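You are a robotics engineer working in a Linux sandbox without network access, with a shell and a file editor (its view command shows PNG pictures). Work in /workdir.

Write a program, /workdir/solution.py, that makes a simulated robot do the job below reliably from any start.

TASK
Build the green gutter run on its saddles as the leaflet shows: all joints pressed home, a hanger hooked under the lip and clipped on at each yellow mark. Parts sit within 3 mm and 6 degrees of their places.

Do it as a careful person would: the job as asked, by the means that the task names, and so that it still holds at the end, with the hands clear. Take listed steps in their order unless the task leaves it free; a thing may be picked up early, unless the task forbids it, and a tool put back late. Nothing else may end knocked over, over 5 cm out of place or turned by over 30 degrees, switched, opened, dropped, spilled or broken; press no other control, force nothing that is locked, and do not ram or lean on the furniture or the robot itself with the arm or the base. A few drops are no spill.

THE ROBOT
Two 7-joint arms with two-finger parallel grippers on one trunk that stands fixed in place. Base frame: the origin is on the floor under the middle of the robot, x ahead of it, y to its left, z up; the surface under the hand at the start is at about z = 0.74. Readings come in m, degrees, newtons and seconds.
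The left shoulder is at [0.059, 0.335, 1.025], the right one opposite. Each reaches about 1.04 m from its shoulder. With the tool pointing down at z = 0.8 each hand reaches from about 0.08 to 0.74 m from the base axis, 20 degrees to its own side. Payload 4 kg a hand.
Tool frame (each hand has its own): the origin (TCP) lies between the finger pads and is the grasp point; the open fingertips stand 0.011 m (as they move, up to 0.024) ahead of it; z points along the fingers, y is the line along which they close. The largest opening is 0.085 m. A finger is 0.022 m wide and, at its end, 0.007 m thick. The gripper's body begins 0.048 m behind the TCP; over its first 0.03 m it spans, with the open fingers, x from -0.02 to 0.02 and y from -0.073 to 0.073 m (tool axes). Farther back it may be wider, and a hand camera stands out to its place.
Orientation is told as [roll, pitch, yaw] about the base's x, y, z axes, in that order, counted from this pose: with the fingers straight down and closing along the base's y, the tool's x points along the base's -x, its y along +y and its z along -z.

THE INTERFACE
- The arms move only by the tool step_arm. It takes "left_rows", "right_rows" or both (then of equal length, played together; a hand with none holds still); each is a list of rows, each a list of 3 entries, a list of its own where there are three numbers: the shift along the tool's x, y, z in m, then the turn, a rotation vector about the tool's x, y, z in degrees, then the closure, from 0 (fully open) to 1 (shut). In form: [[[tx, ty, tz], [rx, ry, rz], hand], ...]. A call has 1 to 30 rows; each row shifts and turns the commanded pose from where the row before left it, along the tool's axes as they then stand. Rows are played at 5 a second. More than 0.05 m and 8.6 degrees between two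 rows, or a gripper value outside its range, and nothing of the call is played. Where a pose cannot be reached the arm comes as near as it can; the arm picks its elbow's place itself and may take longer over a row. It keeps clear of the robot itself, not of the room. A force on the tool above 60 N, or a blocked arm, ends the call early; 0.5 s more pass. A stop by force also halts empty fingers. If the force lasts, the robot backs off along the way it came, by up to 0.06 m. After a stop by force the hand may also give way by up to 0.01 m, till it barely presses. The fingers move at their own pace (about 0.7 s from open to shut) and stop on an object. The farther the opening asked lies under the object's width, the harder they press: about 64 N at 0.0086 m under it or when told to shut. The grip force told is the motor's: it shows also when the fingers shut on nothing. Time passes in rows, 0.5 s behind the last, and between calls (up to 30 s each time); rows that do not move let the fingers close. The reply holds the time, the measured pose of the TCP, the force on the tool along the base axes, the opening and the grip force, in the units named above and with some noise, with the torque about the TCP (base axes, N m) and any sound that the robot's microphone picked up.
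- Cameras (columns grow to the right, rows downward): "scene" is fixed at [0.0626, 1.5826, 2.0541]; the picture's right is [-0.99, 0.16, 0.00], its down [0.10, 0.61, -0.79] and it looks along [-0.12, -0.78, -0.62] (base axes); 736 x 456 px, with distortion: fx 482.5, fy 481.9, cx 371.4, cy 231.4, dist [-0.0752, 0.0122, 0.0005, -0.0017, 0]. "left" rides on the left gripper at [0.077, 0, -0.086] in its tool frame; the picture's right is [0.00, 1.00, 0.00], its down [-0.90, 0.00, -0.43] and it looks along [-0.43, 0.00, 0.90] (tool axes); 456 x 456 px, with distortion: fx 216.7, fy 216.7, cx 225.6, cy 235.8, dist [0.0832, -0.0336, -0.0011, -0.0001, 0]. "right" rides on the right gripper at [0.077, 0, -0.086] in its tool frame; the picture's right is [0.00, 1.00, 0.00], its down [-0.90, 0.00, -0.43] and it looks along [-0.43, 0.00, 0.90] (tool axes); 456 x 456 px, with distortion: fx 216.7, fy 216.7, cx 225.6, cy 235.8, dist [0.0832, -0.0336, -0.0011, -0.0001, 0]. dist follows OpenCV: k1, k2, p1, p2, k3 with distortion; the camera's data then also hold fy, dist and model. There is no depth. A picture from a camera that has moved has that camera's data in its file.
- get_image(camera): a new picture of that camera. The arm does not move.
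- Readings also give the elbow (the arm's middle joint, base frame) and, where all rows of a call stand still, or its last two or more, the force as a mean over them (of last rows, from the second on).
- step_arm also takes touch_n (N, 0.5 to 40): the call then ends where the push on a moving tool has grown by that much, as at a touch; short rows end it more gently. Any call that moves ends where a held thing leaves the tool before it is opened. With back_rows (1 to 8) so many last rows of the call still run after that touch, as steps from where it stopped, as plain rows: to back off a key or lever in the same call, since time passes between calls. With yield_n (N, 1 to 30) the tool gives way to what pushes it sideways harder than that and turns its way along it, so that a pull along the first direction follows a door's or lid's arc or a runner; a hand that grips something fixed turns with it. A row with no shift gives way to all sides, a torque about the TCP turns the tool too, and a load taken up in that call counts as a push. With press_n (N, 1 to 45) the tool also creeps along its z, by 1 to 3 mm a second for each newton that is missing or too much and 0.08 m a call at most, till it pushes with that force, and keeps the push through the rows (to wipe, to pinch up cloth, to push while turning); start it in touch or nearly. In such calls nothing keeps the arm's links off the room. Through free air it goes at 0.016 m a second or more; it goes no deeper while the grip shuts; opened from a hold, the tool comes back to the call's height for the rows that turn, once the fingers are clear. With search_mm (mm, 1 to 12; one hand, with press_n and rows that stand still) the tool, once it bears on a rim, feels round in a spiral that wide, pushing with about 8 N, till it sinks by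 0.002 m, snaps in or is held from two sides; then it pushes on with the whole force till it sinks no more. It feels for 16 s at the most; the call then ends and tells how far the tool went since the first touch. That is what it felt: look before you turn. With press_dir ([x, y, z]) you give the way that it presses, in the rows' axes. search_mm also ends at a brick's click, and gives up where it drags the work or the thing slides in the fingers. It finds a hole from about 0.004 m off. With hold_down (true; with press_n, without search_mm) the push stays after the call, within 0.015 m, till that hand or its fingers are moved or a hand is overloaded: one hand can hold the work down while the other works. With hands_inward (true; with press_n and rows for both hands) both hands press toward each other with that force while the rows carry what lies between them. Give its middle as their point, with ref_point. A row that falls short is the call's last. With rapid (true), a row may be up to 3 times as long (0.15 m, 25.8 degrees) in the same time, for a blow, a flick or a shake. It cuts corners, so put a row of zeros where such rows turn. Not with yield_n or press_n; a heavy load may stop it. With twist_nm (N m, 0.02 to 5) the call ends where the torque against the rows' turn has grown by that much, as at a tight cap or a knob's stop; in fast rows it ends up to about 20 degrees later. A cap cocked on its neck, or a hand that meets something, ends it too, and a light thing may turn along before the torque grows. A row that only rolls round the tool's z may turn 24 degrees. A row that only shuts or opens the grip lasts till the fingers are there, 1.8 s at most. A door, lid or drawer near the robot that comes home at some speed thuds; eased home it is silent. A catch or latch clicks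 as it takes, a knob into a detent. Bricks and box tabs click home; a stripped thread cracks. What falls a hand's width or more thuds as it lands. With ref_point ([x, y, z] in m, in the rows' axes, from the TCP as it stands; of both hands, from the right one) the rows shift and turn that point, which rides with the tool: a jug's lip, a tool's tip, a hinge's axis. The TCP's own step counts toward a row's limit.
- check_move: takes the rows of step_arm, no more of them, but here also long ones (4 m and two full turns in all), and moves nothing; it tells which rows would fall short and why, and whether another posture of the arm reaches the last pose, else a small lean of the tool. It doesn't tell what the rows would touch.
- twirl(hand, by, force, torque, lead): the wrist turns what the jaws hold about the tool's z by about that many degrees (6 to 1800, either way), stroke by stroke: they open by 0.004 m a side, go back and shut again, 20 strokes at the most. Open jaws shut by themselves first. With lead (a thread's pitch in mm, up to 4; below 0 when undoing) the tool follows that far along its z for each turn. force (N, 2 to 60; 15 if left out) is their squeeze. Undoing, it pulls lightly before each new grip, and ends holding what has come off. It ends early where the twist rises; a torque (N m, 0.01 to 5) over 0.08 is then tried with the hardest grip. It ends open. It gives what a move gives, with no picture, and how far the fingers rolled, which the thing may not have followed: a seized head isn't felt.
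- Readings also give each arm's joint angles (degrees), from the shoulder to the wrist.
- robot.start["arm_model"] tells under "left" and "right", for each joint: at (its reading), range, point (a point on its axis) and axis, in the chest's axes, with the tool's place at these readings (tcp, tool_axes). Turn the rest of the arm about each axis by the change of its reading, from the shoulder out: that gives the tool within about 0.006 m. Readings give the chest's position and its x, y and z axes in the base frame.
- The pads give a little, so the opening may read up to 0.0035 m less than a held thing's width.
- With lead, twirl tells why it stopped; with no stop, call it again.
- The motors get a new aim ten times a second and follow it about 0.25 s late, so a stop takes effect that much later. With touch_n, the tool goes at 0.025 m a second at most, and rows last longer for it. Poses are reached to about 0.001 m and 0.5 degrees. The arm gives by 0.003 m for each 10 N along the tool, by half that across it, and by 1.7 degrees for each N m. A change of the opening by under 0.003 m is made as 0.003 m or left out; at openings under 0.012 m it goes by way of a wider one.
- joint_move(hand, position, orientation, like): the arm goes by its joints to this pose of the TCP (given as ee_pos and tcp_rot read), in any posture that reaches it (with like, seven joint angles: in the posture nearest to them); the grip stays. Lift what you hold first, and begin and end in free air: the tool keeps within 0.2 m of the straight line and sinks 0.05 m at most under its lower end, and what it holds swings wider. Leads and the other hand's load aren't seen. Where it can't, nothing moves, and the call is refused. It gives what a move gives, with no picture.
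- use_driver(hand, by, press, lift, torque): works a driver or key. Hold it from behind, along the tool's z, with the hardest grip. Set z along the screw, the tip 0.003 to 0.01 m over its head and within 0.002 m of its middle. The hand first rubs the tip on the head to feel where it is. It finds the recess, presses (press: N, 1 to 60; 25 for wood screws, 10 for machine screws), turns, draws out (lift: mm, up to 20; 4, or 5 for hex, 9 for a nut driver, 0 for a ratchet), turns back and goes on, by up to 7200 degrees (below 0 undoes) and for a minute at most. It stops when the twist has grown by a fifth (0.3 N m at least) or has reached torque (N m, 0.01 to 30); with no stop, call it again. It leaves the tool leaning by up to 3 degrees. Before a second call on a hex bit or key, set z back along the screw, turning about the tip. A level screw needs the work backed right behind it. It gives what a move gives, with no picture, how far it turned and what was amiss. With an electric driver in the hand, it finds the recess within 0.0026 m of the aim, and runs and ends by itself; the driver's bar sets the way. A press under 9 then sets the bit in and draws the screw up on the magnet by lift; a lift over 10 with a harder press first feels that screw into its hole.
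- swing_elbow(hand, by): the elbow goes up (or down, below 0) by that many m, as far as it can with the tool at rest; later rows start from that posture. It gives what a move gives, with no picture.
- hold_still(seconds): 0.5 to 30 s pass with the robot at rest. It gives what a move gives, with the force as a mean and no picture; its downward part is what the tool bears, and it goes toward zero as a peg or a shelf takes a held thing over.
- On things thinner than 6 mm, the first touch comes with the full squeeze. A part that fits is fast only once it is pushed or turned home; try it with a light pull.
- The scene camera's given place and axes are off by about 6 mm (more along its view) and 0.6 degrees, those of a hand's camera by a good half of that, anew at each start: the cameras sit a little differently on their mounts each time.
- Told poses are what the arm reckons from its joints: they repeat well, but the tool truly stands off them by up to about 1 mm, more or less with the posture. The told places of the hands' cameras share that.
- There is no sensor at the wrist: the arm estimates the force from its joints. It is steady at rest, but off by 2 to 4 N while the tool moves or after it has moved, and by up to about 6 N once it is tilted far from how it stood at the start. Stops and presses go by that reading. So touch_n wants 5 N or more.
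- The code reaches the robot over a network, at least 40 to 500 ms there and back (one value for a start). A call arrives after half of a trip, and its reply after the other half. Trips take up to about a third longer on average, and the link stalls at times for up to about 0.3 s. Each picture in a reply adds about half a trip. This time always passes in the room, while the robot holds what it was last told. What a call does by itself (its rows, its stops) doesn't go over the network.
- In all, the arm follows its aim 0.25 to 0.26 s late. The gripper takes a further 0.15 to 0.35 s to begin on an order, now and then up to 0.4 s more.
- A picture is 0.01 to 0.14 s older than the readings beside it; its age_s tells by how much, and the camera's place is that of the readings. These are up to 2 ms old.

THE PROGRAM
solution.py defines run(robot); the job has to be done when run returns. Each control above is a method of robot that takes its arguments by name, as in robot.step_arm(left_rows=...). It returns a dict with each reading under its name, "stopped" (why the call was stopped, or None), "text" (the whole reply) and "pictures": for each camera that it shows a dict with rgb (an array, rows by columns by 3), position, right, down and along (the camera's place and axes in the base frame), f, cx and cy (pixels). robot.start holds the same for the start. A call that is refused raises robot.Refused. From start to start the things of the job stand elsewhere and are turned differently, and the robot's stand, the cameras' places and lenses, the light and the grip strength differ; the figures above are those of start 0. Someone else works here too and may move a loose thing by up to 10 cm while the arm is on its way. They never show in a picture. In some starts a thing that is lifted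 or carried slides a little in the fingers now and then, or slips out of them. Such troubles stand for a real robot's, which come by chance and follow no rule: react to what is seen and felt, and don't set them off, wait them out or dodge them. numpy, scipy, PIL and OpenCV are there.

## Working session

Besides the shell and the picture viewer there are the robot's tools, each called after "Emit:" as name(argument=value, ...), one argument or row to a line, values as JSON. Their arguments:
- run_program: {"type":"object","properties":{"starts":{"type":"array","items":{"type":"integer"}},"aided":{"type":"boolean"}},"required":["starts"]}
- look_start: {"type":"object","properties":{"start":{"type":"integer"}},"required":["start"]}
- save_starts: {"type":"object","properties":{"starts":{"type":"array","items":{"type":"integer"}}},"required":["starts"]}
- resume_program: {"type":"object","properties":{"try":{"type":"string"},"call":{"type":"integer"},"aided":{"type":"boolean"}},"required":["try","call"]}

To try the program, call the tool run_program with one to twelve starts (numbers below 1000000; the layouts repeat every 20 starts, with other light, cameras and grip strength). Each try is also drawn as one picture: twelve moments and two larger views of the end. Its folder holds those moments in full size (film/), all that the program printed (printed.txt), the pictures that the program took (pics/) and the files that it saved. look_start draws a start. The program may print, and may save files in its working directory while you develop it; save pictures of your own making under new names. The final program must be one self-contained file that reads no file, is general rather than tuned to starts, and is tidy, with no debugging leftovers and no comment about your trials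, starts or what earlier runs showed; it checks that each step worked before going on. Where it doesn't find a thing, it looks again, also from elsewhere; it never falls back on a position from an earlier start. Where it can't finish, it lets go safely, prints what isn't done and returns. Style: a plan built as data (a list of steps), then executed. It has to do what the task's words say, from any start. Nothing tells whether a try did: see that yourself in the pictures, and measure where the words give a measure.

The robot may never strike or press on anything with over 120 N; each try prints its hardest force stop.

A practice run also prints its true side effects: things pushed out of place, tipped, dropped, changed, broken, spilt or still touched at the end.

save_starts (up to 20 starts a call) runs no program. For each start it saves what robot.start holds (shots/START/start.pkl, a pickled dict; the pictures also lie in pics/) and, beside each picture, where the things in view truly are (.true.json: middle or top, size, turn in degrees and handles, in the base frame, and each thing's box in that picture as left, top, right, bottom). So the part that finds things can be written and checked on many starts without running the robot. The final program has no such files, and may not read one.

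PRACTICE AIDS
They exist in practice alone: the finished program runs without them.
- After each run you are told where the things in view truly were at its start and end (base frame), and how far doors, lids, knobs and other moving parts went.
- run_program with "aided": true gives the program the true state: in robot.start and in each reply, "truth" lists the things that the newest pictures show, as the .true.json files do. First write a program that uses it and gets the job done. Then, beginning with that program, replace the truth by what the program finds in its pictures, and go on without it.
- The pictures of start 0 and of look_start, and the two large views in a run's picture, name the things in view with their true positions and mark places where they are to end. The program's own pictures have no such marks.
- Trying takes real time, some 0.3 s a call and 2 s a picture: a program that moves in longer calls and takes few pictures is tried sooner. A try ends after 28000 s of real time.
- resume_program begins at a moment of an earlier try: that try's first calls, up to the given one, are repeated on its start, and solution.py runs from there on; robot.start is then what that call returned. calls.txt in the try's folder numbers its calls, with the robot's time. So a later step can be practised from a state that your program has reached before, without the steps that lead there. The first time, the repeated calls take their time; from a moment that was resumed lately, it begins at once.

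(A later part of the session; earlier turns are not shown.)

```bash
cd /workdir; cat src/d_fit.py src/e_search.py
```

```text
# ---------------------------------------------------------------- fitting shapes to pictures

# Usual tone of each stuff next to the board's wood (light, warm, green), and its spread.
TONE = np.array([(-0.1, 0, 0), (-0.75, -0.5, 0.21), (-0.48, -0.5, -0.08), (0.25, -0.46, -0.06), (-0.1, -0.33, -0.05),
                 (0.2, -0.42, -0.06), (-1.1, -0.42, -0.06), (0, -0.15, 0.08), (-1.15, -0.46, -0.07), (-0.15, -0.43, -0.06)])
SPREAD = np.array([(0.3, 0.06, 0.015), (0.4, 0.2, 0.05), (0.25, 0.07, 0.015), (0.3, 0.07, 0.015), (0.3, 0.1, 0.02),
                   (0.35, 0.06, 0.015), (0.35, 0.1, 0.03), (0.3, 0.1, 0.03), (0.25, 0.08, 0.02), (1.0, 0.1, 0.03)])


class Thing:
    def __init__(self, name, shape, T=None):
        self.name, self.shape, self.T = name, shape, T

    @property
    def middle(self):
        return apply(self.T, self.shape.middle)


def cast(eye, rays, things):
    """The stuff that each ray meets first, at which multiple of its length, and the number of that thing."""
    rays = rays.astype(np.float32)
    stuff, depth, owner = np.full(len(rays), ELSE), np.full(len(rays), np.inf, np.float32), np.full(len(rays), -1)
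    for number, thing in enumerate(things):
        shape, back = thing.shape, inv(thing.T)
        corners, local = shape.faces - apply(back, eye), (rays @ back[:3, :3].T).astype(np.float32)
        low, high = (f(corners, axis=(0, 1)) / (local + 1e-9) for f in (np.min, np.max))
        near = np.flatnonzero(np.maximum(low, high).min(axis=1) >= np.minimum(low, high).max(axis=1).clip(0) - 1e-3)
        if not len(near):
            continue
        height = np.einsum("ij,ij->i", corners[:, 0], shape.normals)
        walls = unit(np.cross(corners, np.roll(corners, -1, axis=1))) * np.sign(height)[:, None, None]
        inside = np.ones((len(near), len(corners)), bool)
        for side in range(4):
            inside &= local[near] @ walls[:, side].T.astype(np.float32) >= -1e-4
        ray, face = np.nonzero(inside & (np.abs(height) > 1e-3))
        ray = near[ray]
        far = height[face] / np.einsum("ij,ij->i", local[ray], shape.normals[face])
        far[shape.stuff[face, 0] == WOOD] *= 1.015  # what lies flat on wood is seen in front of it
        order = np.argsort(-far)
        order = order[(far[order] > 0.05) & (far[order] < depth[ray[order]])]
        ray, face = ray[order], face[order]
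        depth[ray], owner[ray], stuff[ray] = far[order], number, shape.stuff[face, (height[face] > 0).astype(int)]
    return stuff, depth, owner


class Outline:
    """The points of a thing's edges that a view should show, with the stuff on either side of each."""

    def __init__(self, view, thing, others):
        self.view = view
        scene, eye = [thing, *others, *view.near], view.T[:3, 3]
        points, tangents = apply(thing.T, thing.shape.edge), thing.shape.tangent @ thing.T[:3, :3].T
        uv = view.pixels(points)
        along = view.pixels(points + 0.5 * tangents) - uv
        kept = np.flatnonzero(view.shows(uv, 5) & (np.linalg.norm(along, axis=1) > 0.08))
        rays = points[kept] - eye
        aside = unit(np.cross(rays, tangents[kept])) * np.linalg.norm(rays, axis=1)[:, None] / view.lens[0, 0]
        stuff, depth, owner = (np.reshape(a, (2, -1)) for a in cast(eye, np.r_[rays - 0.1 * aside, rays + 0.1 * aside], scene))
        a, b = stuff
        sharp = np.linalg.norm((TONE[b] - TONE[a]) / np.hypot(SPREAD[a], SPREAD[b]), axis=1) > 1.3
        good = sharp & (depth.min(axis=0) > 0.99) & (owner == 0).any(axis=0)
        kept, rays, aside, stuff = kept[good], rays[good], aside[good], stuff[:, good]
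        wide = cast(eye, np.r_[rays - 2 * aside, rays + 2 * aside], scene)[0].reshape(2, -1)
        good = (wide == stuff).all(axis=0)
        self.index = kept = kept[good]
        self.points, self.stuff = points[kept], stuff[:, good]
        normals = unit(along[kept]) @ np.array([[0, 1], [-1, 0]])
        toward = view.pixels(points[kept] + aside[good]) - uv[kept]
        self.normals = normals * np.sign(np.sum(normals * toward, axis=1))[:, None]

    def match(self, move, reach):
        """Looks across each edge for the step between its two stuffs: where it is, and how clear (0 to 1)."""
        uv = self.view.pixels(apply(move, self.points))
        steps = np.arange(-2 * reach - 4, 2 * reach + 5) / 2
        a, b = self.stuff
        gap = TONE[b] - TONE[a]
        axis = gap / (SPREAD[a] ** 2 + SPREAD[b] ** 2)
        axis /= np.sum(axis * gap, axis=1)[:, None]
        tones = sample(self.view.tones, uv[:, None] + steps[:, None] * self.normals[:, None])
        level = np.einsum("nsk,nk->ns", tones - TONE[a][:, None], axis).clip(-0.3, 1.3)
        rise = (level[:, 8:] + level[:, 6:-2] - level[:, 2:-6] - level[:, :-8]) / 2
        best = np.argmax(rise * (1 - 0.3 * (steps[4:-4] / reach) ** 2), axis=1)
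        clear = rise[np.arange(len(best)), best].clip(0, 1)
        uv = uv + steps[4 + best, None] * self.normals
        colours = sample(self.view.rgb, uv[:, None] + np.linspace(-2, 2, 9)[:, None] * self.normals[:, None])
        change = colours[:, -1] - colours[:, 0]
        share = np.einsum("nsk,nk->ns", colours - colours[:, :1], change) / (np.sum(change ** 2, axis=1)[:, None] + 1)
        finer = 2 - (share.clip(0, 1).sum(axis=1) - 0.5) / 2
        return uv + finer.clip(-1, 1)[:, None] * self.normals, clear


class Rings:
    """The points of a cage's wire rings that a view should show. They serve in place of its outline."""

    def __init__(self, view, thing, others):
        self.view, eye, a = view, view.T[:3, 3], np.linspace(0, 2 * np.pi, 48, endpoint=False)
        points, ahead = (apply(thing.T, [(r * np.cos(b), r * np.sin(b), z) for r, z in thing.shape.rings for b in a + by])
                         for by in (0, 0.01))

        def seen(places):
            return view.shows(view.pixels(places), 5) & (cast(eye, places - eye, [*others, *view.near])[1] > 0.99)

        kept, inside = seen(points), apply(thing.T, thing.shape.cloud[::3] * (0.8, 0.8, 0.9) + (0, 0, 4))
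        self.points = points[kept]
        self.normals = unit(view.pixels(ahead) - view.pixels(points))[kept] @ np.array([[0, 1], [-1, 0]])
        mesh = sample(view.mesh, view.pixels(inside))[seen(inside)]
        self.trust = np.clip(np.percentile(mesh, 30) / 0.02, 0, 1) if len(mesh) else 0.0  # rings count only on a mesh

    def match(self, move, reach):
        """Looks across each ring for a thin light line: where it is, and how clear (0 to 1)."""
        uv, steps = self.view.pixels(apply(move, self.points)), np.arange(-4 * reach - 10, 4 * reach + 11) / 4
        across = uv[:, None] + steps[:, None] * self.normals[:, None]
        level = sum(sample(self.view.blue, across + by * self.normals[:, None, ::-1] * (1, -1)) for by in (-1.5, 0, 1.5)) / 3
        ridge = level[:, 10:-10] - 0.7 * np.maximum(level[:, 20:], level[:, :-20]) - 0.3 * np.minimum(level[:, 20:], level[:, :-20])
        best = np.argmax(ridge * (1 - 0.3 * (steps[10:-10] / reach) ** 2), axis=1)
        return uv + steps[10 + best, None] * self.normals, self.trust * (ridge[np.arange(len(best)), best] / 0.12).clip(0, 1)


def fit(things, views, others, slack, frame=None, reaches=(6, 3, 2), doubt=0):
    """Moves things, as one, until their edges agree with the views; returns the share of edges that then do.

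    slack tells how far they may be from where they were thought to be: along and about the frame's axes.
    doubt is a number of edge points that count as disagreeing, so that a few good ones prove nothing."""
    frame = pose(things[0].middle) if frame is None else frame
    slack, x = np.r_[slack[:3], np.radians(slack[3:])], np.zeros(6)
    scene = [*things, *(other for other in others if other not in things)]
    for reach in reaches:
        outlines = [(Rings if thing.shape.rings else Outline)(view, thing, [other for other in scene if other is not thing])
                    for view in views for thing in things]
        outlines, undo = [o for o in outlines if len(o.points)], inv(frame @ screw(x))
        if not outlines:
            return 0.0
        for _ in range(2):
            found = [o.match(frame @ screw(x) @ undo, reach) for o in outlines]
            clear = np.concatenate([c for _, c in found])

            def gaps(six):
                move = frame @ screw(six) @ undo
                return np.concatenate([np.sum((o.view.pixels(apply(move, o.points)) - uv) * o.normals, axis=1)
                                       for o, (uv, _) in zip(outlines, found)])

            gap = gaps(x)
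            slope = np.column_stack([(gaps(x + 1e-4 * e) - gap) / 1e-4 for e in np.eye(6)])
            step = np.zeros(6)
            for spread in np.geomspace(reach, reach / 3, 5):
                weight = 0.3 * (clear - 0.2).clip(0) / (1 + ((gap + slope @ step) / spread) ** 2) ** 2
                step = -np.linalg.solve(slope.T * weight @ slope + np.diag(slack ** -2),
                                        slope.T @ (weight * gap) + x / slack ** 2)
            x, gap = x + step, gap + slope @ step
        for thing in things:
            thing.T = frame @ screw(x) @ undo @ thing.T
    fit.n = len(gap)  # DEV
    across, agree = unit(slope[:, :3]), (clear > 0.4) & (np.abs(gap) < 1.2)
    shares = eigh(across.T * agree @ across + 0.5 * np.eye(3), across.T @ across + (2 + doubt) * np.eye(3), eigvals_only=True)
    return float(shares[:2].mean() ** (0.65 if things[0].shape.rings else 1))  # much of a ring is always lost in the mesh


def best_fit(things, starts, views, others, slack, enough=0.7, **how):
    """Fits from several starting poses and keeps the best."""
    tried = []
    for start in starts:
        for thing, T in zip(things, start):
            thing.T = T
        tried.append((fit(things, views, others, slack, **how), [thing.T for thing in things]))
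        if tried[-1][0] > enough:
            break
    best_fit.all = [round(a, 2) for a, _ in tried]  # DEV
    agree, poses = max(tried, key=lambda entry: entry[0])
    for thing, T in zip(things, poses):
        thing.T = T
    return agree


def yellow_marks(gutter, views, others):
    """Where along a gutter the marks on the inside of its back wall are."""
    ys = np.arange(gutter.shape.cloud[:, 1].min() + 5, gutter.shape.cloud[:, 1].max() - 5, 0.5)
    wall = apply(gutter.T, [[(GUTTER[2][0], y, z) for z in (20, 30, 40, 50)] for y in ys])
    total, count = np.zeros((2, len(ys)))
    for view in views:
        eye, uv = view.T[:3, 3], view.pixels(wall)
        stuff, depth, _ = cast(eye, wall.reshape(-1, 3) - eye, [gutter, *others, *view.near])
        weight = view.shows(uv, 3) & ((stuff == GREY) & (depth > 0.99)).reshape(uv.shape[:2])
        weight = weight * ((unit(wall - eye) @ gutter.T[:3, 0]) > 0.15)
        total += np.sum(weight * sample(view.tones, uv)[..., 1], axis=1)
        count += weight.sum(axis=1)
    warm = total / count.clip(1)
    warm = np.where(count > 1, warm - np.median(warm[count > 1] if count.max() > 1 else 0), 0)
    runs, number = label(warm > 0.12)
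    return [float(np.average(ys[runs == k], weights=warm[runs == k] - 0.12)) for k in range(1, number + 1)
            if 5 < np.sum(runs == k) < 24 and warm[runs == k].max() > 0.22]


def edge_field(view):
    """The strength and direction of the edge at each pixel, whichever of its sides is the lighter."""
    image = cv2.GaussianBlur(view.raw_tones * np.float32((1, 1, 2)), (0, 0), 0.8)
    slope = cv2.Sobel(image, -1, 1, 0) / 16 + 1j * cv2.Sobel(image, -1, 0, 1) / 8
    doubled = np.sum(slope ** 2, axis=-1)
    doubled = doubled / (np.abs(doubled) ** 0.75 + 0.03 ** 1.5)
    return np.float32(np.dstack([doubled.real, doubled.imag]))


class Likeness:
    """How a part looked in the hand when it was gripped. Later pictures show how it has moved in the fingers."""

    def __init__(self, view, part):
        eye, (rows, columns) = view.T[:3, 3], view.rgb.shape[:2]
        rays = 100 * view.rays(np.stack(np.meshgrid(np.arange(columns), np.arange(rows)), -1))
        _, depth, owner = (a.reshape(rows, columns) for a in cast(eye, rays, [part, *view.near]))
        depth = cv2.erode(np.where(owner == 0, depth, 9), np.ones((7, 7)))
        clear = (depth < 9) & (cv2.dilate(np.uint8(owner > 0), np.ones((13, 13))) == 0)
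        edges = edge_field(view)[clear]
        kept = np.argsort(-np.linalg.norm(edges, axis=1))[:2500]
        self.points = apply(inv(part.T), eye + rays[clear.ravel()][kept] * depth[clear][kept, None])
        self.edges = edges[kept]

    def follow(self, view, part, tool):
        """Moves the part between the pads to where it matches the view; returns how well it then does."""
        field, points = edge_field(view), apply(inv(tool) @ part.T, self.points)
        fall = unit(-tool[2, [0, 2]])

        def move(x):
            slide = x[0] * fall + x[1] * vec(fall[1], -fall[0])
            return at(slide[0], 0, slide[1]) @ turn("y", x[2])

        def match(x):
            edges = sample(field, view.pixels(apply(tool @ move(x), points)))
            return np.sum(edges * self.edges) / np.linalg.norm(edges) / np.linalg.norm(self.edges)

        start = max((vec(slide, 0, 0) for slide in np.arange(-2, 22, 0.5)), key=lambda x: match(x) - 0.006 * x[0])
        best = minimize(lambda x: 0.02 * np.hypot(x[1], x[2]) - match(x), start, method="Nelder-Mead",
                        options={"initial_simplex": start + 0.7 * np.tri(4, 3, -1), "xatol": 0.05}).x
        part.T = tool @ move(best) @ inv(tool) @ part.T
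        Likeness.info = best, 0  # DEV
        return match(best)

# ---------------------------------------------------------------- searching

KINDS = ((WIRE,), (GREEN,), (GREY,), (METAL, WIRE, WHITE), (BLACK, HAND))  # stuffs that look alike
KIND = np.array([next((k for k, kind in enumerate(KINDS) if stuff in kind), -1) for stuff in range(len(TONE))])


class Search:
    """A box of cells, each with how much the views agree that it holds each kind of stuff.

    What the known things hide or account for is left out."""

    def __init__(self, views, known, low, high, cell=3.5):
        self.views, self.known, self.low, self.cell = views, list(known), low, cell
        cells = np.stack(np.meshgrid(*(np.arange(a, b, cell) for a, b in zip(low, high)), indexing="ij"), -1)
        total, count = np.zeros((*cells.shape[:3], len(KINDS)), np.float32), np.zeros(cells.shape[:3], np.float32)
        for view in views:
            eye, (rows, columns) = view.T[:3, 3], view.rgb.shape[:2]
            rays = unit(view.rays(np.stack(np.meshgrid(np.arange(1, columns, 3), np.arange(1, rows, 3)), -1)))
            stuff, depth, _ = (a.reshape((rows + 1) // 3, -1) for a in cast(eye, 100 * rays, [*known, *view.near]))
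            odds = (1 + np.sum(((view.tones[:, :, None] - TONE) / SPREAD) ** 2, axis=-1) / 5) ** -4 / SPREAD.prod(axis=1)
            like = np.stack([odds[..., kind].sum(axis=-1) / odds.sum(axis=-1) for kind in KINDS], -1)
            like[..., KIND[WIRE]] = (view.mesh / 0.07 - 0.35).clip(0, 1)
            told = cv2.dilate(np.float32(np.dstack([np.isin(stuff, kind) for kind in KINDS])), np.ones((3, 3)))
            like = np.float32(like * (1 - cv2.resize(told, (columns, rows))))
            uv = view.pixels(cells)
            seen = view.shows(uv) & (np.linalg.norm(cells - eye, axis=-1) < 6 + sample(100 * depth.clip(0, 20), uv / 3))
            total[seen] += sample(like, uv[seen])
            count += seen
        mean = np.moveaxis(total, -1, 0) / np.maximum(count, min(len(views), 2))
        field = [level - 0.8 * cv2.GaussianBlur(level, (0, 0), 15 / cell) for level in np.ascontiguousarray(mean ** 1.5)]
        self.field = np.pad(field, ((0, 0), (1, 1), (1, 1), (1, 1)), constant_values=-0.1)

    def guesses(self, shape, level, count=8):
        """The likeliest poses of a shape: upright on this level, or with no level, turned any way."""
        rng, field, upright = np.random.default_rng(0), self.field, level is not None
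        picked = rng.permutation(len(shape.cloud))[:400]
        cloud = np.float32(shape.cloud[picked] - shape.middle)
        normals, kinds = shape.normals[shape.cloud_face[picked]], KIND[shape.stuff[shape.cloud_face[picked]]]

        def scores(turns, places, n):
            matrices, places = np.float32(turns.as_matrix()), np.float32((places - self.low) / self.cell + 1.5)
            out = []
            for part in np.array_split(np.arange(len(places)), len(places) // 2000 + 1):
                cells = (matrices[part] @ (cloud[:n].T / self.cell) + places[part, :, None]).astype(int)
                upper = np.where(matrices[part, 2] @ normals[:n].T > 0.2, kinds[:n, 0], kinds[:n, 1])
                index = np.ravel_multi_index((upper, *cells.swapaxes(0, 1)), field.shape, mode="clip")
                out.append(field.take(index).mean(axis=1))
            return np.concatenate(out)

        n = 150000 if upright else 600000
        odds = field[np.bincount(kinds[:, 1]).argmax()].clip(0).ravel().astype(float) ** 2 + 1e-12
        spots = np.column_stack(np.unravel_index(rng.choice(len(odds), n, p=odds / odds.sum()), field.shape[1:]))
        turns = Rot.from_euler("z", rng.uniform(0, 7, (n, 1))) if upright else Rot.from_quat(rng.normal(size=(n, 4)))
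        places = self.low + (spots - 1) * self.cell - turns.apply(cloud[rng.integers(len(cloud), size=n)])
        if upright:
            places[:, 2] = level + shape.middle[2] - shape.cloud[:, 2].min()
        best = np.argsort(-scores(turns, places, 80))[:300]
        turns, places, parent = turns[best], places[best], np.repeat(np.arange(300), 16)
        for size in (10, 7, 5, 4, 3, 2, 1.5, 1):
            tries = rng.normal(size=(len(parent), 6)) * size * ((1, 1, 0, 0, 0, 0.015) if upright else (1, 1, 1, 0.03, 0.03, 0.03))
            tries[::16] = 0
            turns, places = Rot.from_rotvec(tries[:, 3:]) * turns[parent], places[parent] + tries[:, :3]
            score = scores(turns, places, 400).reshape(300, 16)
            best = score.argmax(axis=1) + 16 * np.arange(300)
            turns, places, score = turns[best], places[best], score.max(axis=1)
        found = []
        for k in np.argsort(-score):
            T = pose(places[k], turns[k].as_matrix()) @ at(*-shape.middle)
            for guess in (T, T @ at(*shape.middle) @ turn("z", 180) @ at(*-shape.middle)):
                if len(found) < count and all(shape.gap(guess, other) > 15 for other in found):
                    found.append(guess)
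        return found

    def find(self, things, level=None):
        """Puts the first thing, and the others at the same pose, where they agree best with the views."""
        slack, reaches = (vec(12, 12, 12, 30, 30, 30), (15, 12)) if level is None else (vec(6, 6, 0.1, 0.5, 0.5, 8), ())
        starts = [[guess] * len(things) for guess in self.guesses(things[0].shape, level)]
        return best_fit(things, starts, self.views, self.known, slack, reaches=(*reaches, 9, 5, 3, 2), doubt=6)

    def strike_out(self, thing):
        """Takes a thing that has been found out of the search."""
        self.known.append(thing)
        cells = np.unique(((apply(thing.T, thing.shape.cloud) - self.low) / self.cell + 1.5).astype(int), axis=0)
        for step in np.ndindex(5, 5, 5):
            x, y, z = (cells + step - 2).clip(0, np.array(self.field.shape[1:]) - 1).T
            self.field[:, x, y, z] = self.field[:, x, y, z].clip(None, 0)
```

```bash
cd /workdir; cat src/f_robot.py src/g_parts.py
```

```text
# ---------------------------------------------------------------- the robot

OPEN = 85.0
EYE = vec(77, 0, -86)  # a hand's camera in its tool frame


class Relief:
    """The height of the tallest thing at each place."""

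    def __init__(self, things, margin=0):
        points = np.concatenate([apply(thing.T, thing.shape.cloud) for thing in things])
        self.low = points[:, :2].min(axis=0) - 40
        cells = ((points[:, :2] - self.low) / 2).astype(int)
        heights = np.full(cells.max(axis=0) + 20, points[:, 2].min(), np.float32)
        np.maximum.at(heights, tuple(cells.T), points[:, 2])
        self.heights = cv2.dilate(heights, np.ones((3 + margin // 2 * 2,) * 2))

    def room(self, points):
        """How far these points could sink before one of them touches."""
        cells = ((points[:, :2] - self.low) / 2).astype(int).clip(0, np.array(self.heights.shape) - 1)
        return np.min(points[:, 2] - self.heights[tuple(cells.T)])


class Room:
    """How near points come to a set of things."""

    def __init__(self, things):
        self.tree = cKDTree(np.concatenate([apply(thing.T, thing.shape.cloud) for thing in things]))

    def touches(self, points, margin):
        """The number of points that are within the margin of something."""
        return int(np.isfinite(self.tree.query(points, distance_upper_bound=margin)[0]).sum())


class Arm:
    """One arm: what it reads, what it was last told and what it holds."""

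    def __init__(self, rig, side):
        self.rig, self.side, self.camera = rig, side, Camera()
        self.sign = 1 if side == "left" else -1
        self.aim, self.closure, self.zero = self.T, 0.0, np.zeros(3)
        self.trail = []  # the poses it has passed since it was last in free air
        self.load = self.grip = self.likeness = None  # the part in the hand, how it was gripped, and how it looked
        self.held = None  # that part's pose in the tool frame

    @property
    def other(self):
        return self.rig.right if self is self.rig.left else self.rig.left

    def read(self, name):
        return np.array(self.rig.now[f"{self.side}_{name}"], float)

    @property
    def T(self):
        return pose(1000 * self.read("ee_pos"), Rot.from_euler("xyz", self.read("tcp_rot"), degrees=True).as_matrix()) @ down(0)

    @property
    def width(self):
        return float(1000 * self.read("gripper_width"))

    @property
    def hand(self):
        return Thing("hand", hand_shape(round(self.width)), self.T)

    @property
    def bulk(self):
        """Points all over the hand and what it holds, in the tool frame."""
        points = hand_shape(round(self.width)).cloud
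        return np.r_[points, apply(self.held, self.load.shape.cloud)] if self.load else points

    @property
    def force(self):
        return self.read("wrist_force") - self.zero

    @property
    def twisted(self):
        """Whether the arm has drifted far from its working posture."""
        return abs(self.read("joint angles")[2]) > 100 or self.read("joint angles")[5] < 10

    def lose(self):
        part, self.load = self.load, None
        part.lose()
        return Trouble(f"the {part.name} has slipped out of the hand")

    def tare(self):
        if np.linalg.norm(self.read("wrist_force")) > 14:
            raise Trouble(f"the {self.side} hand bears on something")
        self.zero = self.read("wrist_force")

    def stretch(self, T):
        """The distance from the shoulder to the wrist with the tool at this pose."""
        return np.linalg.norm(apply(T, (0, 0, -309.5)) - (59, self.sign * 335, 1025))

    def reaches(self, T):
        return 265 < self.stretch(T) < 708 and 55 < stance(T)[5] < 305

    def can_pass(self, *way):
        """Asks the robot whether the arm could go through these poses."""
        corners = [stance(T) for T in (self.aim, *way)]
        poses = [from_stance(s) for a, b in zip(corners, corners[1:]) for s in np.linspace(a, b, 6)[1:]]
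        rows = [self.row(A, B) for A, B in zip([self.aim, *poses], poses)]
        try:
            return "every row is in reach" in self.rig.robot.check_move(**{f"{self.side}_rows": rows})["text"]
        except self.rig.robot.Refused:
            return False

    def track(self, way, speed, spin, pause):
        """One pose for each row of a way through these poses."""
        last, poses = stance(self.aim), []
        for goal in map(stance, way):
            step = goal - last
            swing = np.linalg.norm(step[3:5]) + abs(step[5])
            rows = int(np.ceil(5 * max(np.linalg.norm(step[:3]) / speed, swing / spin, 0.1)))
            poses += [from_stance(last + step * min(k / rows, 1)) for k in range(1, rows + pause + 1)]
            last = goal
        return poses

    def row(self, A, B):
        six = unscrew(inv(A) @ B)
        return [(six[:3] / 1000).tolist(), np.degrees(six[3:]).tolist(), self.closure]

    def row_to(self, T):
        last, self.aim = self.aim, T
        return self.row(last, T)

    def go(self, *way, **how):
        return self.rig.go({self: way}, **how)

    def settle(self, T, **how):
        """Goes to a pose in free air and makes up for what the arm falls short by."""
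        self.go(T, **how)
        self.aim = self.T
        if apart(self.T, T)[0] > 0.6:
            self.go(T, speed=30)

    def creep(self, T, **how):
        """Goes on to a pose and makes up for how far the hand has strayed along y."""
        self.aim = at(y=np.clip(self.T[1, 3] - self.aim[1, 3], -1, 1)) @ self.aim
        return self.go(T, **how)

    def feel_for_gap(self):
        """Presses down lightly and feels round till what the hand holds sinks in."""
        rows = {f"{self.side}_rows": [self.row(self.T, self.T)] * 30}
        self.rig.call("step_arm", **rows, press_n=8, press_dir=(-self.T[2, :3]).tolist(), search_mm=6)
        self.aim = self.T

    def retrace(self):
        """Goes back into free air the way it came."""
        gaps = [sum(apart(self.T, T)) for T in self.trail]
        way = [self.T]
        for T in reversed(self.trail[:int(np.argmin(gaps)) or 1] if gaps else []):
            if sum(apart(way[-1], T)) > 2.5:
                way.append(T)
        self.go(*way, speed=50, spin=15, may_stop=True)
        self.aim, self.trail = self.T, []

    def jaws(self, width):
        closure = float(np.clip(1 - width / OPEN, 0, 1))
        if closure != self.closure:
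            self.closure = closure
            self.go(self.aim, pause=0)


class Rig:
    """Both arms, their cameras and the microphone."""

    def __init__(self, robot):
        self.robot, self.now = robot, robot.start
        self.snaps = self.pops = 0  # how often a joint has been heard to go home, and to come apart
        self.arms = self.left, self.right = Arm(self, "left"), Arm(self, "right")

    def call(self, control, **arguments):
        self.now = getattr(self.robot, control)(**arguments)
        heard = "".join(line for line in self.now["text"].splitlines() if line.startswith("heard:"))
        self.snaps, self.pops = self.snaps + heard.count("snap"), self.pops + heard.count("pop")
        for arm in self.arms:
            if arm.load:
                arm.load.T = arm.T @ arm.held
        return self.now["stopped"]

    def go(self, ways, speed=200.0, spin=40.0, pause=1, may_stop=False, **how):
        """Takes one arm or both along their ways; returns why that was stopped, if it may be."""
        tracks = {arm: arm.track(way, speed, spin, pause) for arm, way in ways.items()}
        length, pops = max(map(len, tracks.values())), self.pops
        for arm, way in ways.items():
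            arm.trail += [arm.T, *way[:-1]]
        for first in range(0, length, 30):
            rows = {f"{arm.side}_rows": [arm.row_to(track[min(k, len(track) - 1)]) for k in range(first, min(first + 30, length))]
                    for arm, track in tracks.items()}
            stopped = self.call("step_arm", **rows, **how)
            if self.pops > pops:
                raise Trouble("a joint has come apart")
            if stopped:
                for arm in tracks:
                    arm.aim = arm.T
                    if arm.load and "left the tool" in stopped and f"{arm.side} hand" in stopped:
                        raise arm.lose()
                if may_stop:
                    return stopped
                if "left the tool" not in stopped:
                    raise Trouble(f"a move was stopped: {stopped}")
                return self.go({arm: way[-1:] for arm, way in ways.items()}, speed, spin, pause, **how)
        return None

    def look(self, arm):
        picture = self.robot.get_image(camera=arm.side)["pictures"][arm.side]
        return View(picture, arm.camera, [a.hand for a in self.arms])


# ---------------------------------------------------------------- the parts and their grips

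SEEN = 0.3  # the share of a thing's edges that must agree with a picture
FOUND = 0.36  # the same, where nothing else tells that it is there


@dataclass(eq=False)
class Grip:
    tool: np.ndarray  # the tool's pose in the part's frame
    opening: float  # on the way in
    shut: float = 0.0  # what is asked of the jaws to hold it
    width: float = 2.0  # what they then read

    @cache
    def weakness(self, shape):
        """A cost that grows as the pads cover less of a part, and as the part's weight pulls farther from them."""
        x, y, z = apply(inv(self.tool), shape.cloud).T
        tip = fingertip(self.width)
        covered = (np.abs(x) < 11) & (z < tip) & (z > tip - 38) & (np.abs(np.abs(y) - self.width / 2) < 3)
        lever = np.linalg.norm(apply(inv(self.tool), shape.middle)[[0, 2]])
        return 400 / max(covered.sum(), 1) + lever / 4


def leaning(lean, yaw=180):
    """Fingers down, with the wrist leaned toward the front of the gutter."""
    return turn("y", -lean) @ down(yaw)


def wall_grips(ys):
    return [Grip(at(62.5, y, 70) @ turn("x", lean) @ down(270), 18) for lean in (0, 15, -15, 30, -30) for y in ys]


def pinches(*spots):
    """Grips from all round each spot, which is given as its place, the axis along which the fingers close, and its width."""
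    across = {"x": turn("z", 90), "y": np.eye(4), "z": turn("x", 90)}
    return [Grip(at(*place) @ across[axis] @ turn("y", angle) @ turn("z", side) @ at(z=-ahead),
                 min(width + 15, OPEN), width - 4 if width > 30 else 0, width)
            for ahead in (2, 10, 17, 23, 28) for place, axis, width in spots for angle in range(0, 360, 15) for side in (0, 180)]


@dataclass(eq=False)
class Part(Thing):
    name: str
    shape: Shape
    seat: np.ndarray  # its place in the long gutter's frame
    grips: list  # those with which it is put on the run, the best first
    pinches: list  # those with which it can be turned over or moved aside
    rests: list  # how it may be laid down, the best first, each with the tilt from which it falls into that
    slot: np.ndarray = None  # a cap's place in the board's frame: it stands only there
    T: np.ndarray = None  # unknown until it is found
    last_seen: np.ndarray = None

    def lose(self):
        self.last_seen, self.T = self.middle, None

    def twins(self, step):
        """The poses that are the same as the one it has: a round part's spins, in these steps."""
        return [self.T @ turn("z", spin) for spin in range(0, 360, step if self.shape.is_round else 360)]


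def kit():
    """The parts that are to be put on the long gutter."""
    upright, on_back, on_ends = np.eye(4), turn("z", 90) @ turn("y", 90), (turn("x", 90), turn("x", -90))
    joiner = Part("joiner", joiner_shape(), at(y=-161), [Grip(at(-65.3, -13.5, 92.5) @ down(270), 18)],
                  pinches(((66, 0, 70), "x", 2), *(((66, y, 45), "x", 2) for y in (-14, 14)), *(((22, y, -3), "z", 2) for y in (-14, 14)),
                          ((60, 0, 45), "y", 59), ((22, 0, 3), "y", 59), ((-40, 0, 40), "y", 59)),
                  [(upright, 25), (on_back, 25), *((end, 15) for end in on_ends)])
    short = Part("short gutter", gutter_shape(SHORT), at(y=-257), wall_grips((0, -30, 30)),
                 pinches(*(((62.5, y, 70), "x", 2) for y in (0, -60, 60)), *(((62.5, y, 45), "x", 2) for y in (-78, 78)),
                         *(((22, y, 0), "z", 2) for y in (-78, 78))),
                 [(upright, 30), (on_back, 30), *((end, 5) for end in on_ends)])
    hangers = [Part("hanger", hanger_shape(), None,
                    [Grip(at(x, 0, 29) @ leaning(lean), opening, width=22)
                     for opening in (40, 32) for x in (5, 12, -2) for lean in (15, 10, 20, 25, 30, 5)],
                    pinches(((15, 0, 18), "y", 22), ((-35, 0, 10), "y", 22), ((50, 0, 15), "y", 22),
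                            *(((60, y, 20), "x", 5) for y in (-5, 5)), *(((-60, y, 15), "x", 5) for y in (-5, 5)),
                            *(((-25, y, 2), "z", 2) for y in (-4, 4))),
                    [(upright, 20), *((side, 30) for side in on_ends)]) for _ in range(3)]
    outlet = Part("outlet", outlet_shape(), at(*HOLE, -27.5),
                  [Grip(at(z=41) @ leaning(lean), 72, 50, 57) for lean in (10, 0, 20)],
                  pinches(((0, 0, 30), "y", 57), ((0, 0, 12), "y", 46), ((0, 12, 16.5), "z", 33)), [(upright, 30), (on_back, 30)])
    strainer = Part("strainer", strainer_shape(), at(*HOLE, -15.5),
                    [Grip(at(z=58) @ leaning(lean), 72, 53, 55) for lean in (10, 0, 20)],
                    pinches(((0, 0, 40), "y", 55), ((0, 0, 38), "z", 75)), [(upright, 10), (on_back, 50)])
    caps = [Part(name, cap_shape(-out), at(y=seat), [Grip(at(17, -out, 68) @ leaning(0), 20)],
                 pinches(*(((66, -9 * out, z), "x", 2) for z in (45, 70)), ((15, -out, 70), "y", 2), ((-66, -7 * out, 75), "z", 26)),
                 [(upright, 0), (turn("x", -90 * out), 75)], at(2, slot, -31.8))
            for name, out, seat, slot in (("left cap", 1, 162.2, 274), ("right cap", -1, -354, -473))]
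    return [joiner, short, *hangers, outlet, strainer, *caps]


def spun_like(T, other):
    """A round part's pose, spun about its axis to face the same way as the other pose."""
    x = inv(T)[:3, :3] @ other[:3, 0]
    return T @ turn("z", np.degrees(np.arctan2(x[1], x[0])))
```

```bash
cd /workdir; cat src/h_bench.py
```

```text
# ---------------------------------------------------------------- looking and moving

# Places looked at first, for each hand: a spot on the board, the tool's lean about x and y, and its yaw.
SURVEY = [(((-90, 220), (0, 0, 90)), ((-90, -200), (0, 0, 90))),
          (((-110, 220), (0, -12, 180)), ((-110, -200), (0, 15, 180))),
          (((-70, 300), (0, 0, 270)), ((-90, -200), (25, 0, 270))),
          (((-110, 40), (20, 0, 270)), ((-90, -400), (0, 0, 270))),
          (((-110, 40), (0, 12, 180)), ((-110, -400), (0, -12, 180))),
          (((-110, 40), (-25, 0, 90)), ((-90, -400), (-25, 0, 90)))]


class Bench:
    """What is known of the things on the board, and the ways to look at them and to move among them."""

    def __init__(self, robot):
        self.rig = Rig(robot)
        self.left, self.right = self.rig.arms
        self.board, self.long = Thing("board", board_shape()), Thing("long gutter", gutter_shape(LONG, HOLE))
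        self.parts, self.run = kit(), [self.long]  # run: all that is joined together
        self.home = None  # the long gutter's place in the board's frame
        self.marks = []  # where along the run the hangers go
        self.posted = []  # hands that stand at the run to back it
        self.misses = []  # tool poses at which a grip has failed

    @property
    def things(self):
        return [thing for thing in (self.board, self.long, *self.parts) if thing.T is not None]

    @property
    def level(self):
        return self.board.T[2, 3] + BOARD_TOP

    def without(self, *things):
        return [thing for thing in self.things if thing not in things]

    def named(self, name):
        return next(part for part in self.parts if part.name == name)

    # ---- moving

    def way(self, arm, goal, sag=0):
        """Up, across and down to a tool pose, no higher than the things under the way call for."""
        margin = 6 if arm.load else 16
        relief, points = Relief(self.without(arm.load), margin), arm.bulk
        a, b, ways = stance(arm.aim), stance(goal), []
        for corners in ([], [np.r_[a[0], b[1:]]], [np.r_[b[0], a[1:]]]):
            stances, height = [a, *corners, b], max(a[2], b[2])
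            for p, q in zip(stances, stances[1:]):
                for s in np.linspace(p, q, int(np.linalg.norm((q - p) * (1, 1, 0, 2, 2, 2)) / 6) + 2):
                    height = max(height, s[2] + margin + sag - relief.room(apply(from_stance(s), points)))
            ways.append((height + 8 * len(corners), [from_stance(np.r_[s[:2], height, s[3:]]) for s in stances]))
        poses = [arm.aim, *min(ways, key=lambda entry: entry[0])[1], goal]
        return [T for last, T in zip(poses, poses[1:]) if max(apart(last, T)) > 0.5] or [goal]

    def travel(self, arm, goal, sag=0):
        """Takes a hand to a tool pose in free air, after the other hand has made room.

        sag is how much lower than believed its load may hang."""
        other = arm.other
        if not other.load and other not in self.posted and arm.sign * (goal[1, 3] - other.T[1, 3]) < 300:
            self.park(other)
        for afresh in (arm.twisted and not arm.load, True):
            if afresh:
                arm.go(at(z=max(0, self.level + 310 - arm.T[2, 3])) @ arm.aim)
                self.unwind(arm)
            try:
                arm.go(*self.way(arm, goal, sag), speed=150 if arm.load else 220)
            finally:
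                arm.aim, arm.trail = arm.T, []
            if apart(arm.T, goal)[0] < 8 and apart(arm.T, goal)[1] < 4:
                return
            if afresh or "out of reach" not in self.rig.now["text"]:
                break
        raise Trouble(f"the {arm.side} hand does not reach its place")

    def unwind(self, arm):
        """Brings an arm to the posture in which its wrist can turn the tool freely both ways."""
        for x, y, z, lean in ((0.55, 0.22, 1.1, 15), (0.45, 0.3, 1.08, 0), (0.5, 0.35, 1.15, 0), (0.55, 0.4, 1.05, 10)):
            try:
                self.rig.call("joint_move", hand=arm.side, position=[x, arm.sign * y, z], orientation=[0, -lean, 180],
                              like=[0, 15, 0, 85, 0, 80, 0])
            except self.rig.robot.Refused:
                continue
            arm.aim, arm.trail = arm.T, []
            return
        raise Trouble(f"the {arm.side} arm finds no way to its working posture")

    def park(self, arm):
        x, y, z = self.board.T[:3, 3]
        arm.go(*self.way(arm, at(430, y - 100 + arm.sign * 450, z + 250) @ down(180)), speed=220)
        arm.aim, arm.trail = arm.T, []

    def raise_hands(self):
        self.posted = []
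        self.rig.go({arm: [at(z=max(0, self.level + 175 - arm.T[2, 3])) @ arm.aim] for arm in self.rig.arms}, speed=150)
        for arm in self.rig.arms:
            arm.aim, arm.trail = arm.T, []

    def withdraw(self, arm, by=70):
        arm.aim = arm.T
        arm.go(arm.aim @ at(z=-by), speed=100)
        arm.trail = []

    # ---- looking

    def viewpoint(self, arm, spot, lean_and_yaw, distance=265):
        """A tool pose, as near as can be to this lean, from which the camera has a spot in the middle of its clear field."""
        relief = Relief(self.things, 20)
        changes = [(x, y, far) for x in range(-30, 31, 10) for y in range(-30, 31, 10) for far in range(0, 150, 15)]
        for x, y, far in sorted(changes, key=lambda change: np.hypot(*change[:2]) + change[2] / 5):
            T = from_stance(np.r_[spot, vec(x, y, 0) + lean_and_yaw]) @ at(*(-EYE - (distance + far) * vec(-0.15, 0, 0.99)))
            if arm.reaches(T) and relief.room(apply(T, hand_shape(85).cloud)) > 15:
                return T
        raise Trouble(f"the {arm.side} hand cannot look there")

    def find_board(self):
        views = [View(self.rig.now["pictures"][arm.side], Camera(), [arm.hand]) for arm in self.rig.arms]
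        for arm in self.rig.arms:
            self.unwind(arm)
        for shift in (0, 170, -170):
            self.rig.go({arm: [at(500, arm.sign * 220 + shift, 1120) @ leaning(28)] for arm in self.rig.arms})
            views += [self.rig.look(arm) for arm in self.rig.arms]
            if Search(views, [], vec(250, -550, 780), vec(900, 650, 890), 5).find([self.long, self.board], 788) > SEEN:
                return
        raise Trouble("the long gutter is not in sight")

    def survey(self):
        self.find_board()
        views = {arm: [] for arm in self.rig.arms}
        for stations in SURVEY:
            self.rig.go({arm: [self.viewpoint(arm, apply(self.board.T, (*spot, BOARD_TOP)), attitude, 280)]
                         for arm, (spot, attitude) in zip(views, stations)}, pause=2)
            for arm in views:
                views[arm].append(self.rig.look(arm))
        for arm in views:
            arm.trail = []
        self.take_stock(views)

    def take_stock(self, views):
        """Calibrates the cameras and finds everything, from each hand's views."""
        xs, ys = np.meshgrid(*(np.arange(low + 6, high - 6) for low, high in (BOARD_X, BOARD_Y)), indexing="ij")
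        grid = apply(self.board.T, np.stack([xs, ys, np.full_like(xs, BOARD_TOP)], -1))
        level = np.mean([calibrate(arm.camera, views[arm], grid, self.level) for arm in views])
        views = sum(views.values(), [])
        heading = np.degrees(np.arctan2(self.board.T[1, 0], self.board.T[0, 0]))
        self.board.T = self.long.T = at(*self.board.T[:2, 3], level - BOARD_TOP) @ turn("z", heading)
        fit([self.long, self.board], views, [], vec(5, 5, 0.01, 0.001, 0.001, 2))
        fit([self.board], views, self.things, vec(2, 2, 0.01, 0.001, 0.001, 0.5))
        if self.track_run(views) < SEEN:
            raise Trouble("the long gutter is not where it seemed to be")
        self.home = inv(self.board.T) @ self.long.T
        for cap in (part for part in self.parts if part.slot is not None):
            cap.T = self.board.T @ cap.slot
            if fit([cap], views, self.things, vec(4, 2, 1, 3, 1, 2)) < SEEN:
                cap.T = None
        search = self.search(views, self.things)
        for part in self.parts:
            if part.T is None:
                if search.find([part], self.level) > FOUND:
                    search.strike_out(part)
                else:
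                    part.T = None
        self.marks = yellow_marks(self.long, views, self.without(self.long))

    def search(self, views, known, middle=None):
        if middle is None:
            points = apply(self.board.T, self.board.shape.cloud)
            return Search(views, known, points.min(axis=0) - (30, 30, 0), points.max(axis=0) + (30, 30, 60))
        return Search(views, known, np.r_[middle[:2] - 190, self.level - 15], np.r_[middle[:2] + 190, self.level + 160])

    def place_run(self, T):
        self.long.T = T
        for part in self.run[1:]:
            part.T = T @ part.seat

    def track_run(self, views, slack=vec(1.5, 2.5, 0.01, 0.001, 0.001, 0.3)):
        """Corrects where the run lies, by its green parts."""
        before, green = self.long.T, [thing for thing in self.run if GREEN in thing.shape.stuff]
        agree = fit(green, views, self.things, slack, before @ at(20, -80, 0))
        self.place_run(self.long.T if agree > SEEN else before)
        return agree

    def inspect(self):
        """Looks along the whole run, and finds it and the board anew: the run may have slid, or rolled onto a saddle's cheek."""
        views = []
        for ys, attitude in (((150, -200), (0, -25, 180)), ((60, -340), (0, 0, 180))):
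            self.rig.go({arm: self.way(arm, self.viewpoint(arm, apply(self.board.T, (0, y, 0)), attitude, 290))
                         for arm, y in zip(self.rig.arms, ys)})
            views += [self.rig.look(arm) for arm in self.rig.arms]
        for arm in self.rig.arms:
            arm.trail = []
        fit([self.board], views, self.things, vec(4, 6, 0.01, 0.001, 0.001, 1), reaches=(9, 5, 3, 2))
        home, tried = self.board.T @ self.home, []
        y = (inv(home) @ self.long.T)[1, 3]
        flat, free = vec(4, 6, 0.01, 0.001, 0.001, 1), vec(5, 6, 3, 1, 5, 1.5)
        for start, slack in (*((at(y=y + by), flat) for by in (0, -15, -30, -45, 15)),
                             (at(6, y, 3) @ turn("y", -6), free), (at(-6, y, 3) @ turn("y", 6), free)):
            self.place_run(home @ start)
            tried.append((self.track_run(views, slack) - 0.05 * (slack is free), self.long.T))
            if tried[-1][0] > 0.5:
                break
        agree, T = max(tried, key=lambda entry: entry[0])
        self.place_run(T)
        if agree < SEEN:
            raise Trouble("the run is not seen on its saddles")
        return views

    def sight(self, arm):
        """Looks at what a hand holds, which may have slid in the fingers, and at the run."""
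        view, part, before = self.rig.look(arm), arm.load, arm.load.T
        if arm.likeness.follow(view, part, arm.T) < 0.45:
            part.T = before
            if not part.shape.is_round:  # a round part centres itself in its hole
                raise Trouble(f"the {part.name} is not seen in the hand")
        arm.held = inv(arm.T) @ part.T
        self.track_run([view])

    def sight_across(self, arm):
        """Lets the other hand look at a held cap, which the hand's own camera sees only edge on."""
        cap, other = arm.load, arm.other
        other.jaws(OPEN)
        self.travel(other, self.viewpoint(other, cap.middle, (38 * arm.sign, 0, 180), 290))
        views, before = [self.rig.look(other)], cap.T
        self.track_run(views)
        starts = [[at(z=-slide) @ before] for slide in (0, 8, 16, 24, 32)]
        if best_fit([cap], starts, views, self.things, vec(3, 0.2, 4, 0.2, 4, 0.2), 0.6, reaches=(9, 5, 3, 2)) < SEEN:
            cap.T = before
            raise Trouble(f"the {cap.name} is not seen in the hand")
        arm.held = inv(arm.T) @ cap.T

    def seek(self, part):
        """Looks for a part around where it was, then all over the board."""
        places = [] if part.last_seen is None else [part.last_seen]
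        places += [apply(self.board.T, (-70, y, 0)) for y in (250, 30, -200, -420)]
        for place in places:
            arm = self.left if place[1] > 0 else self.right
            arm.jaws(OPEN)
            views = []
            for attitude in ((-10, 0, 270), (0, -25, 180), (0, 10, 180), (10, 0, 90)):
                self.travel(arm, self.viewpoint(arm, np.r_[place[:2], self.level], attitude, 300))
                views.append(self.rig.look(arm))
            self.track_run(views)
            search = self.search(views, self.things, place)
            tried = [(search.find([part], self.level) + 0.05, part.T)]
            if tried[0][0] < 0.6:
                tried.append((search.find([part]), part.T))
            agree, part.T = max(tried, key=lambda entry: entry[0])
            if agree > FOUND and all(np.linalg.norm(part.middle - other.middle) > 12 for other in self.without(part)
                                     if other.name == part.name):
                return
            part.T = None
        raise Trouble(f"the {part.name} is not in sight")
```

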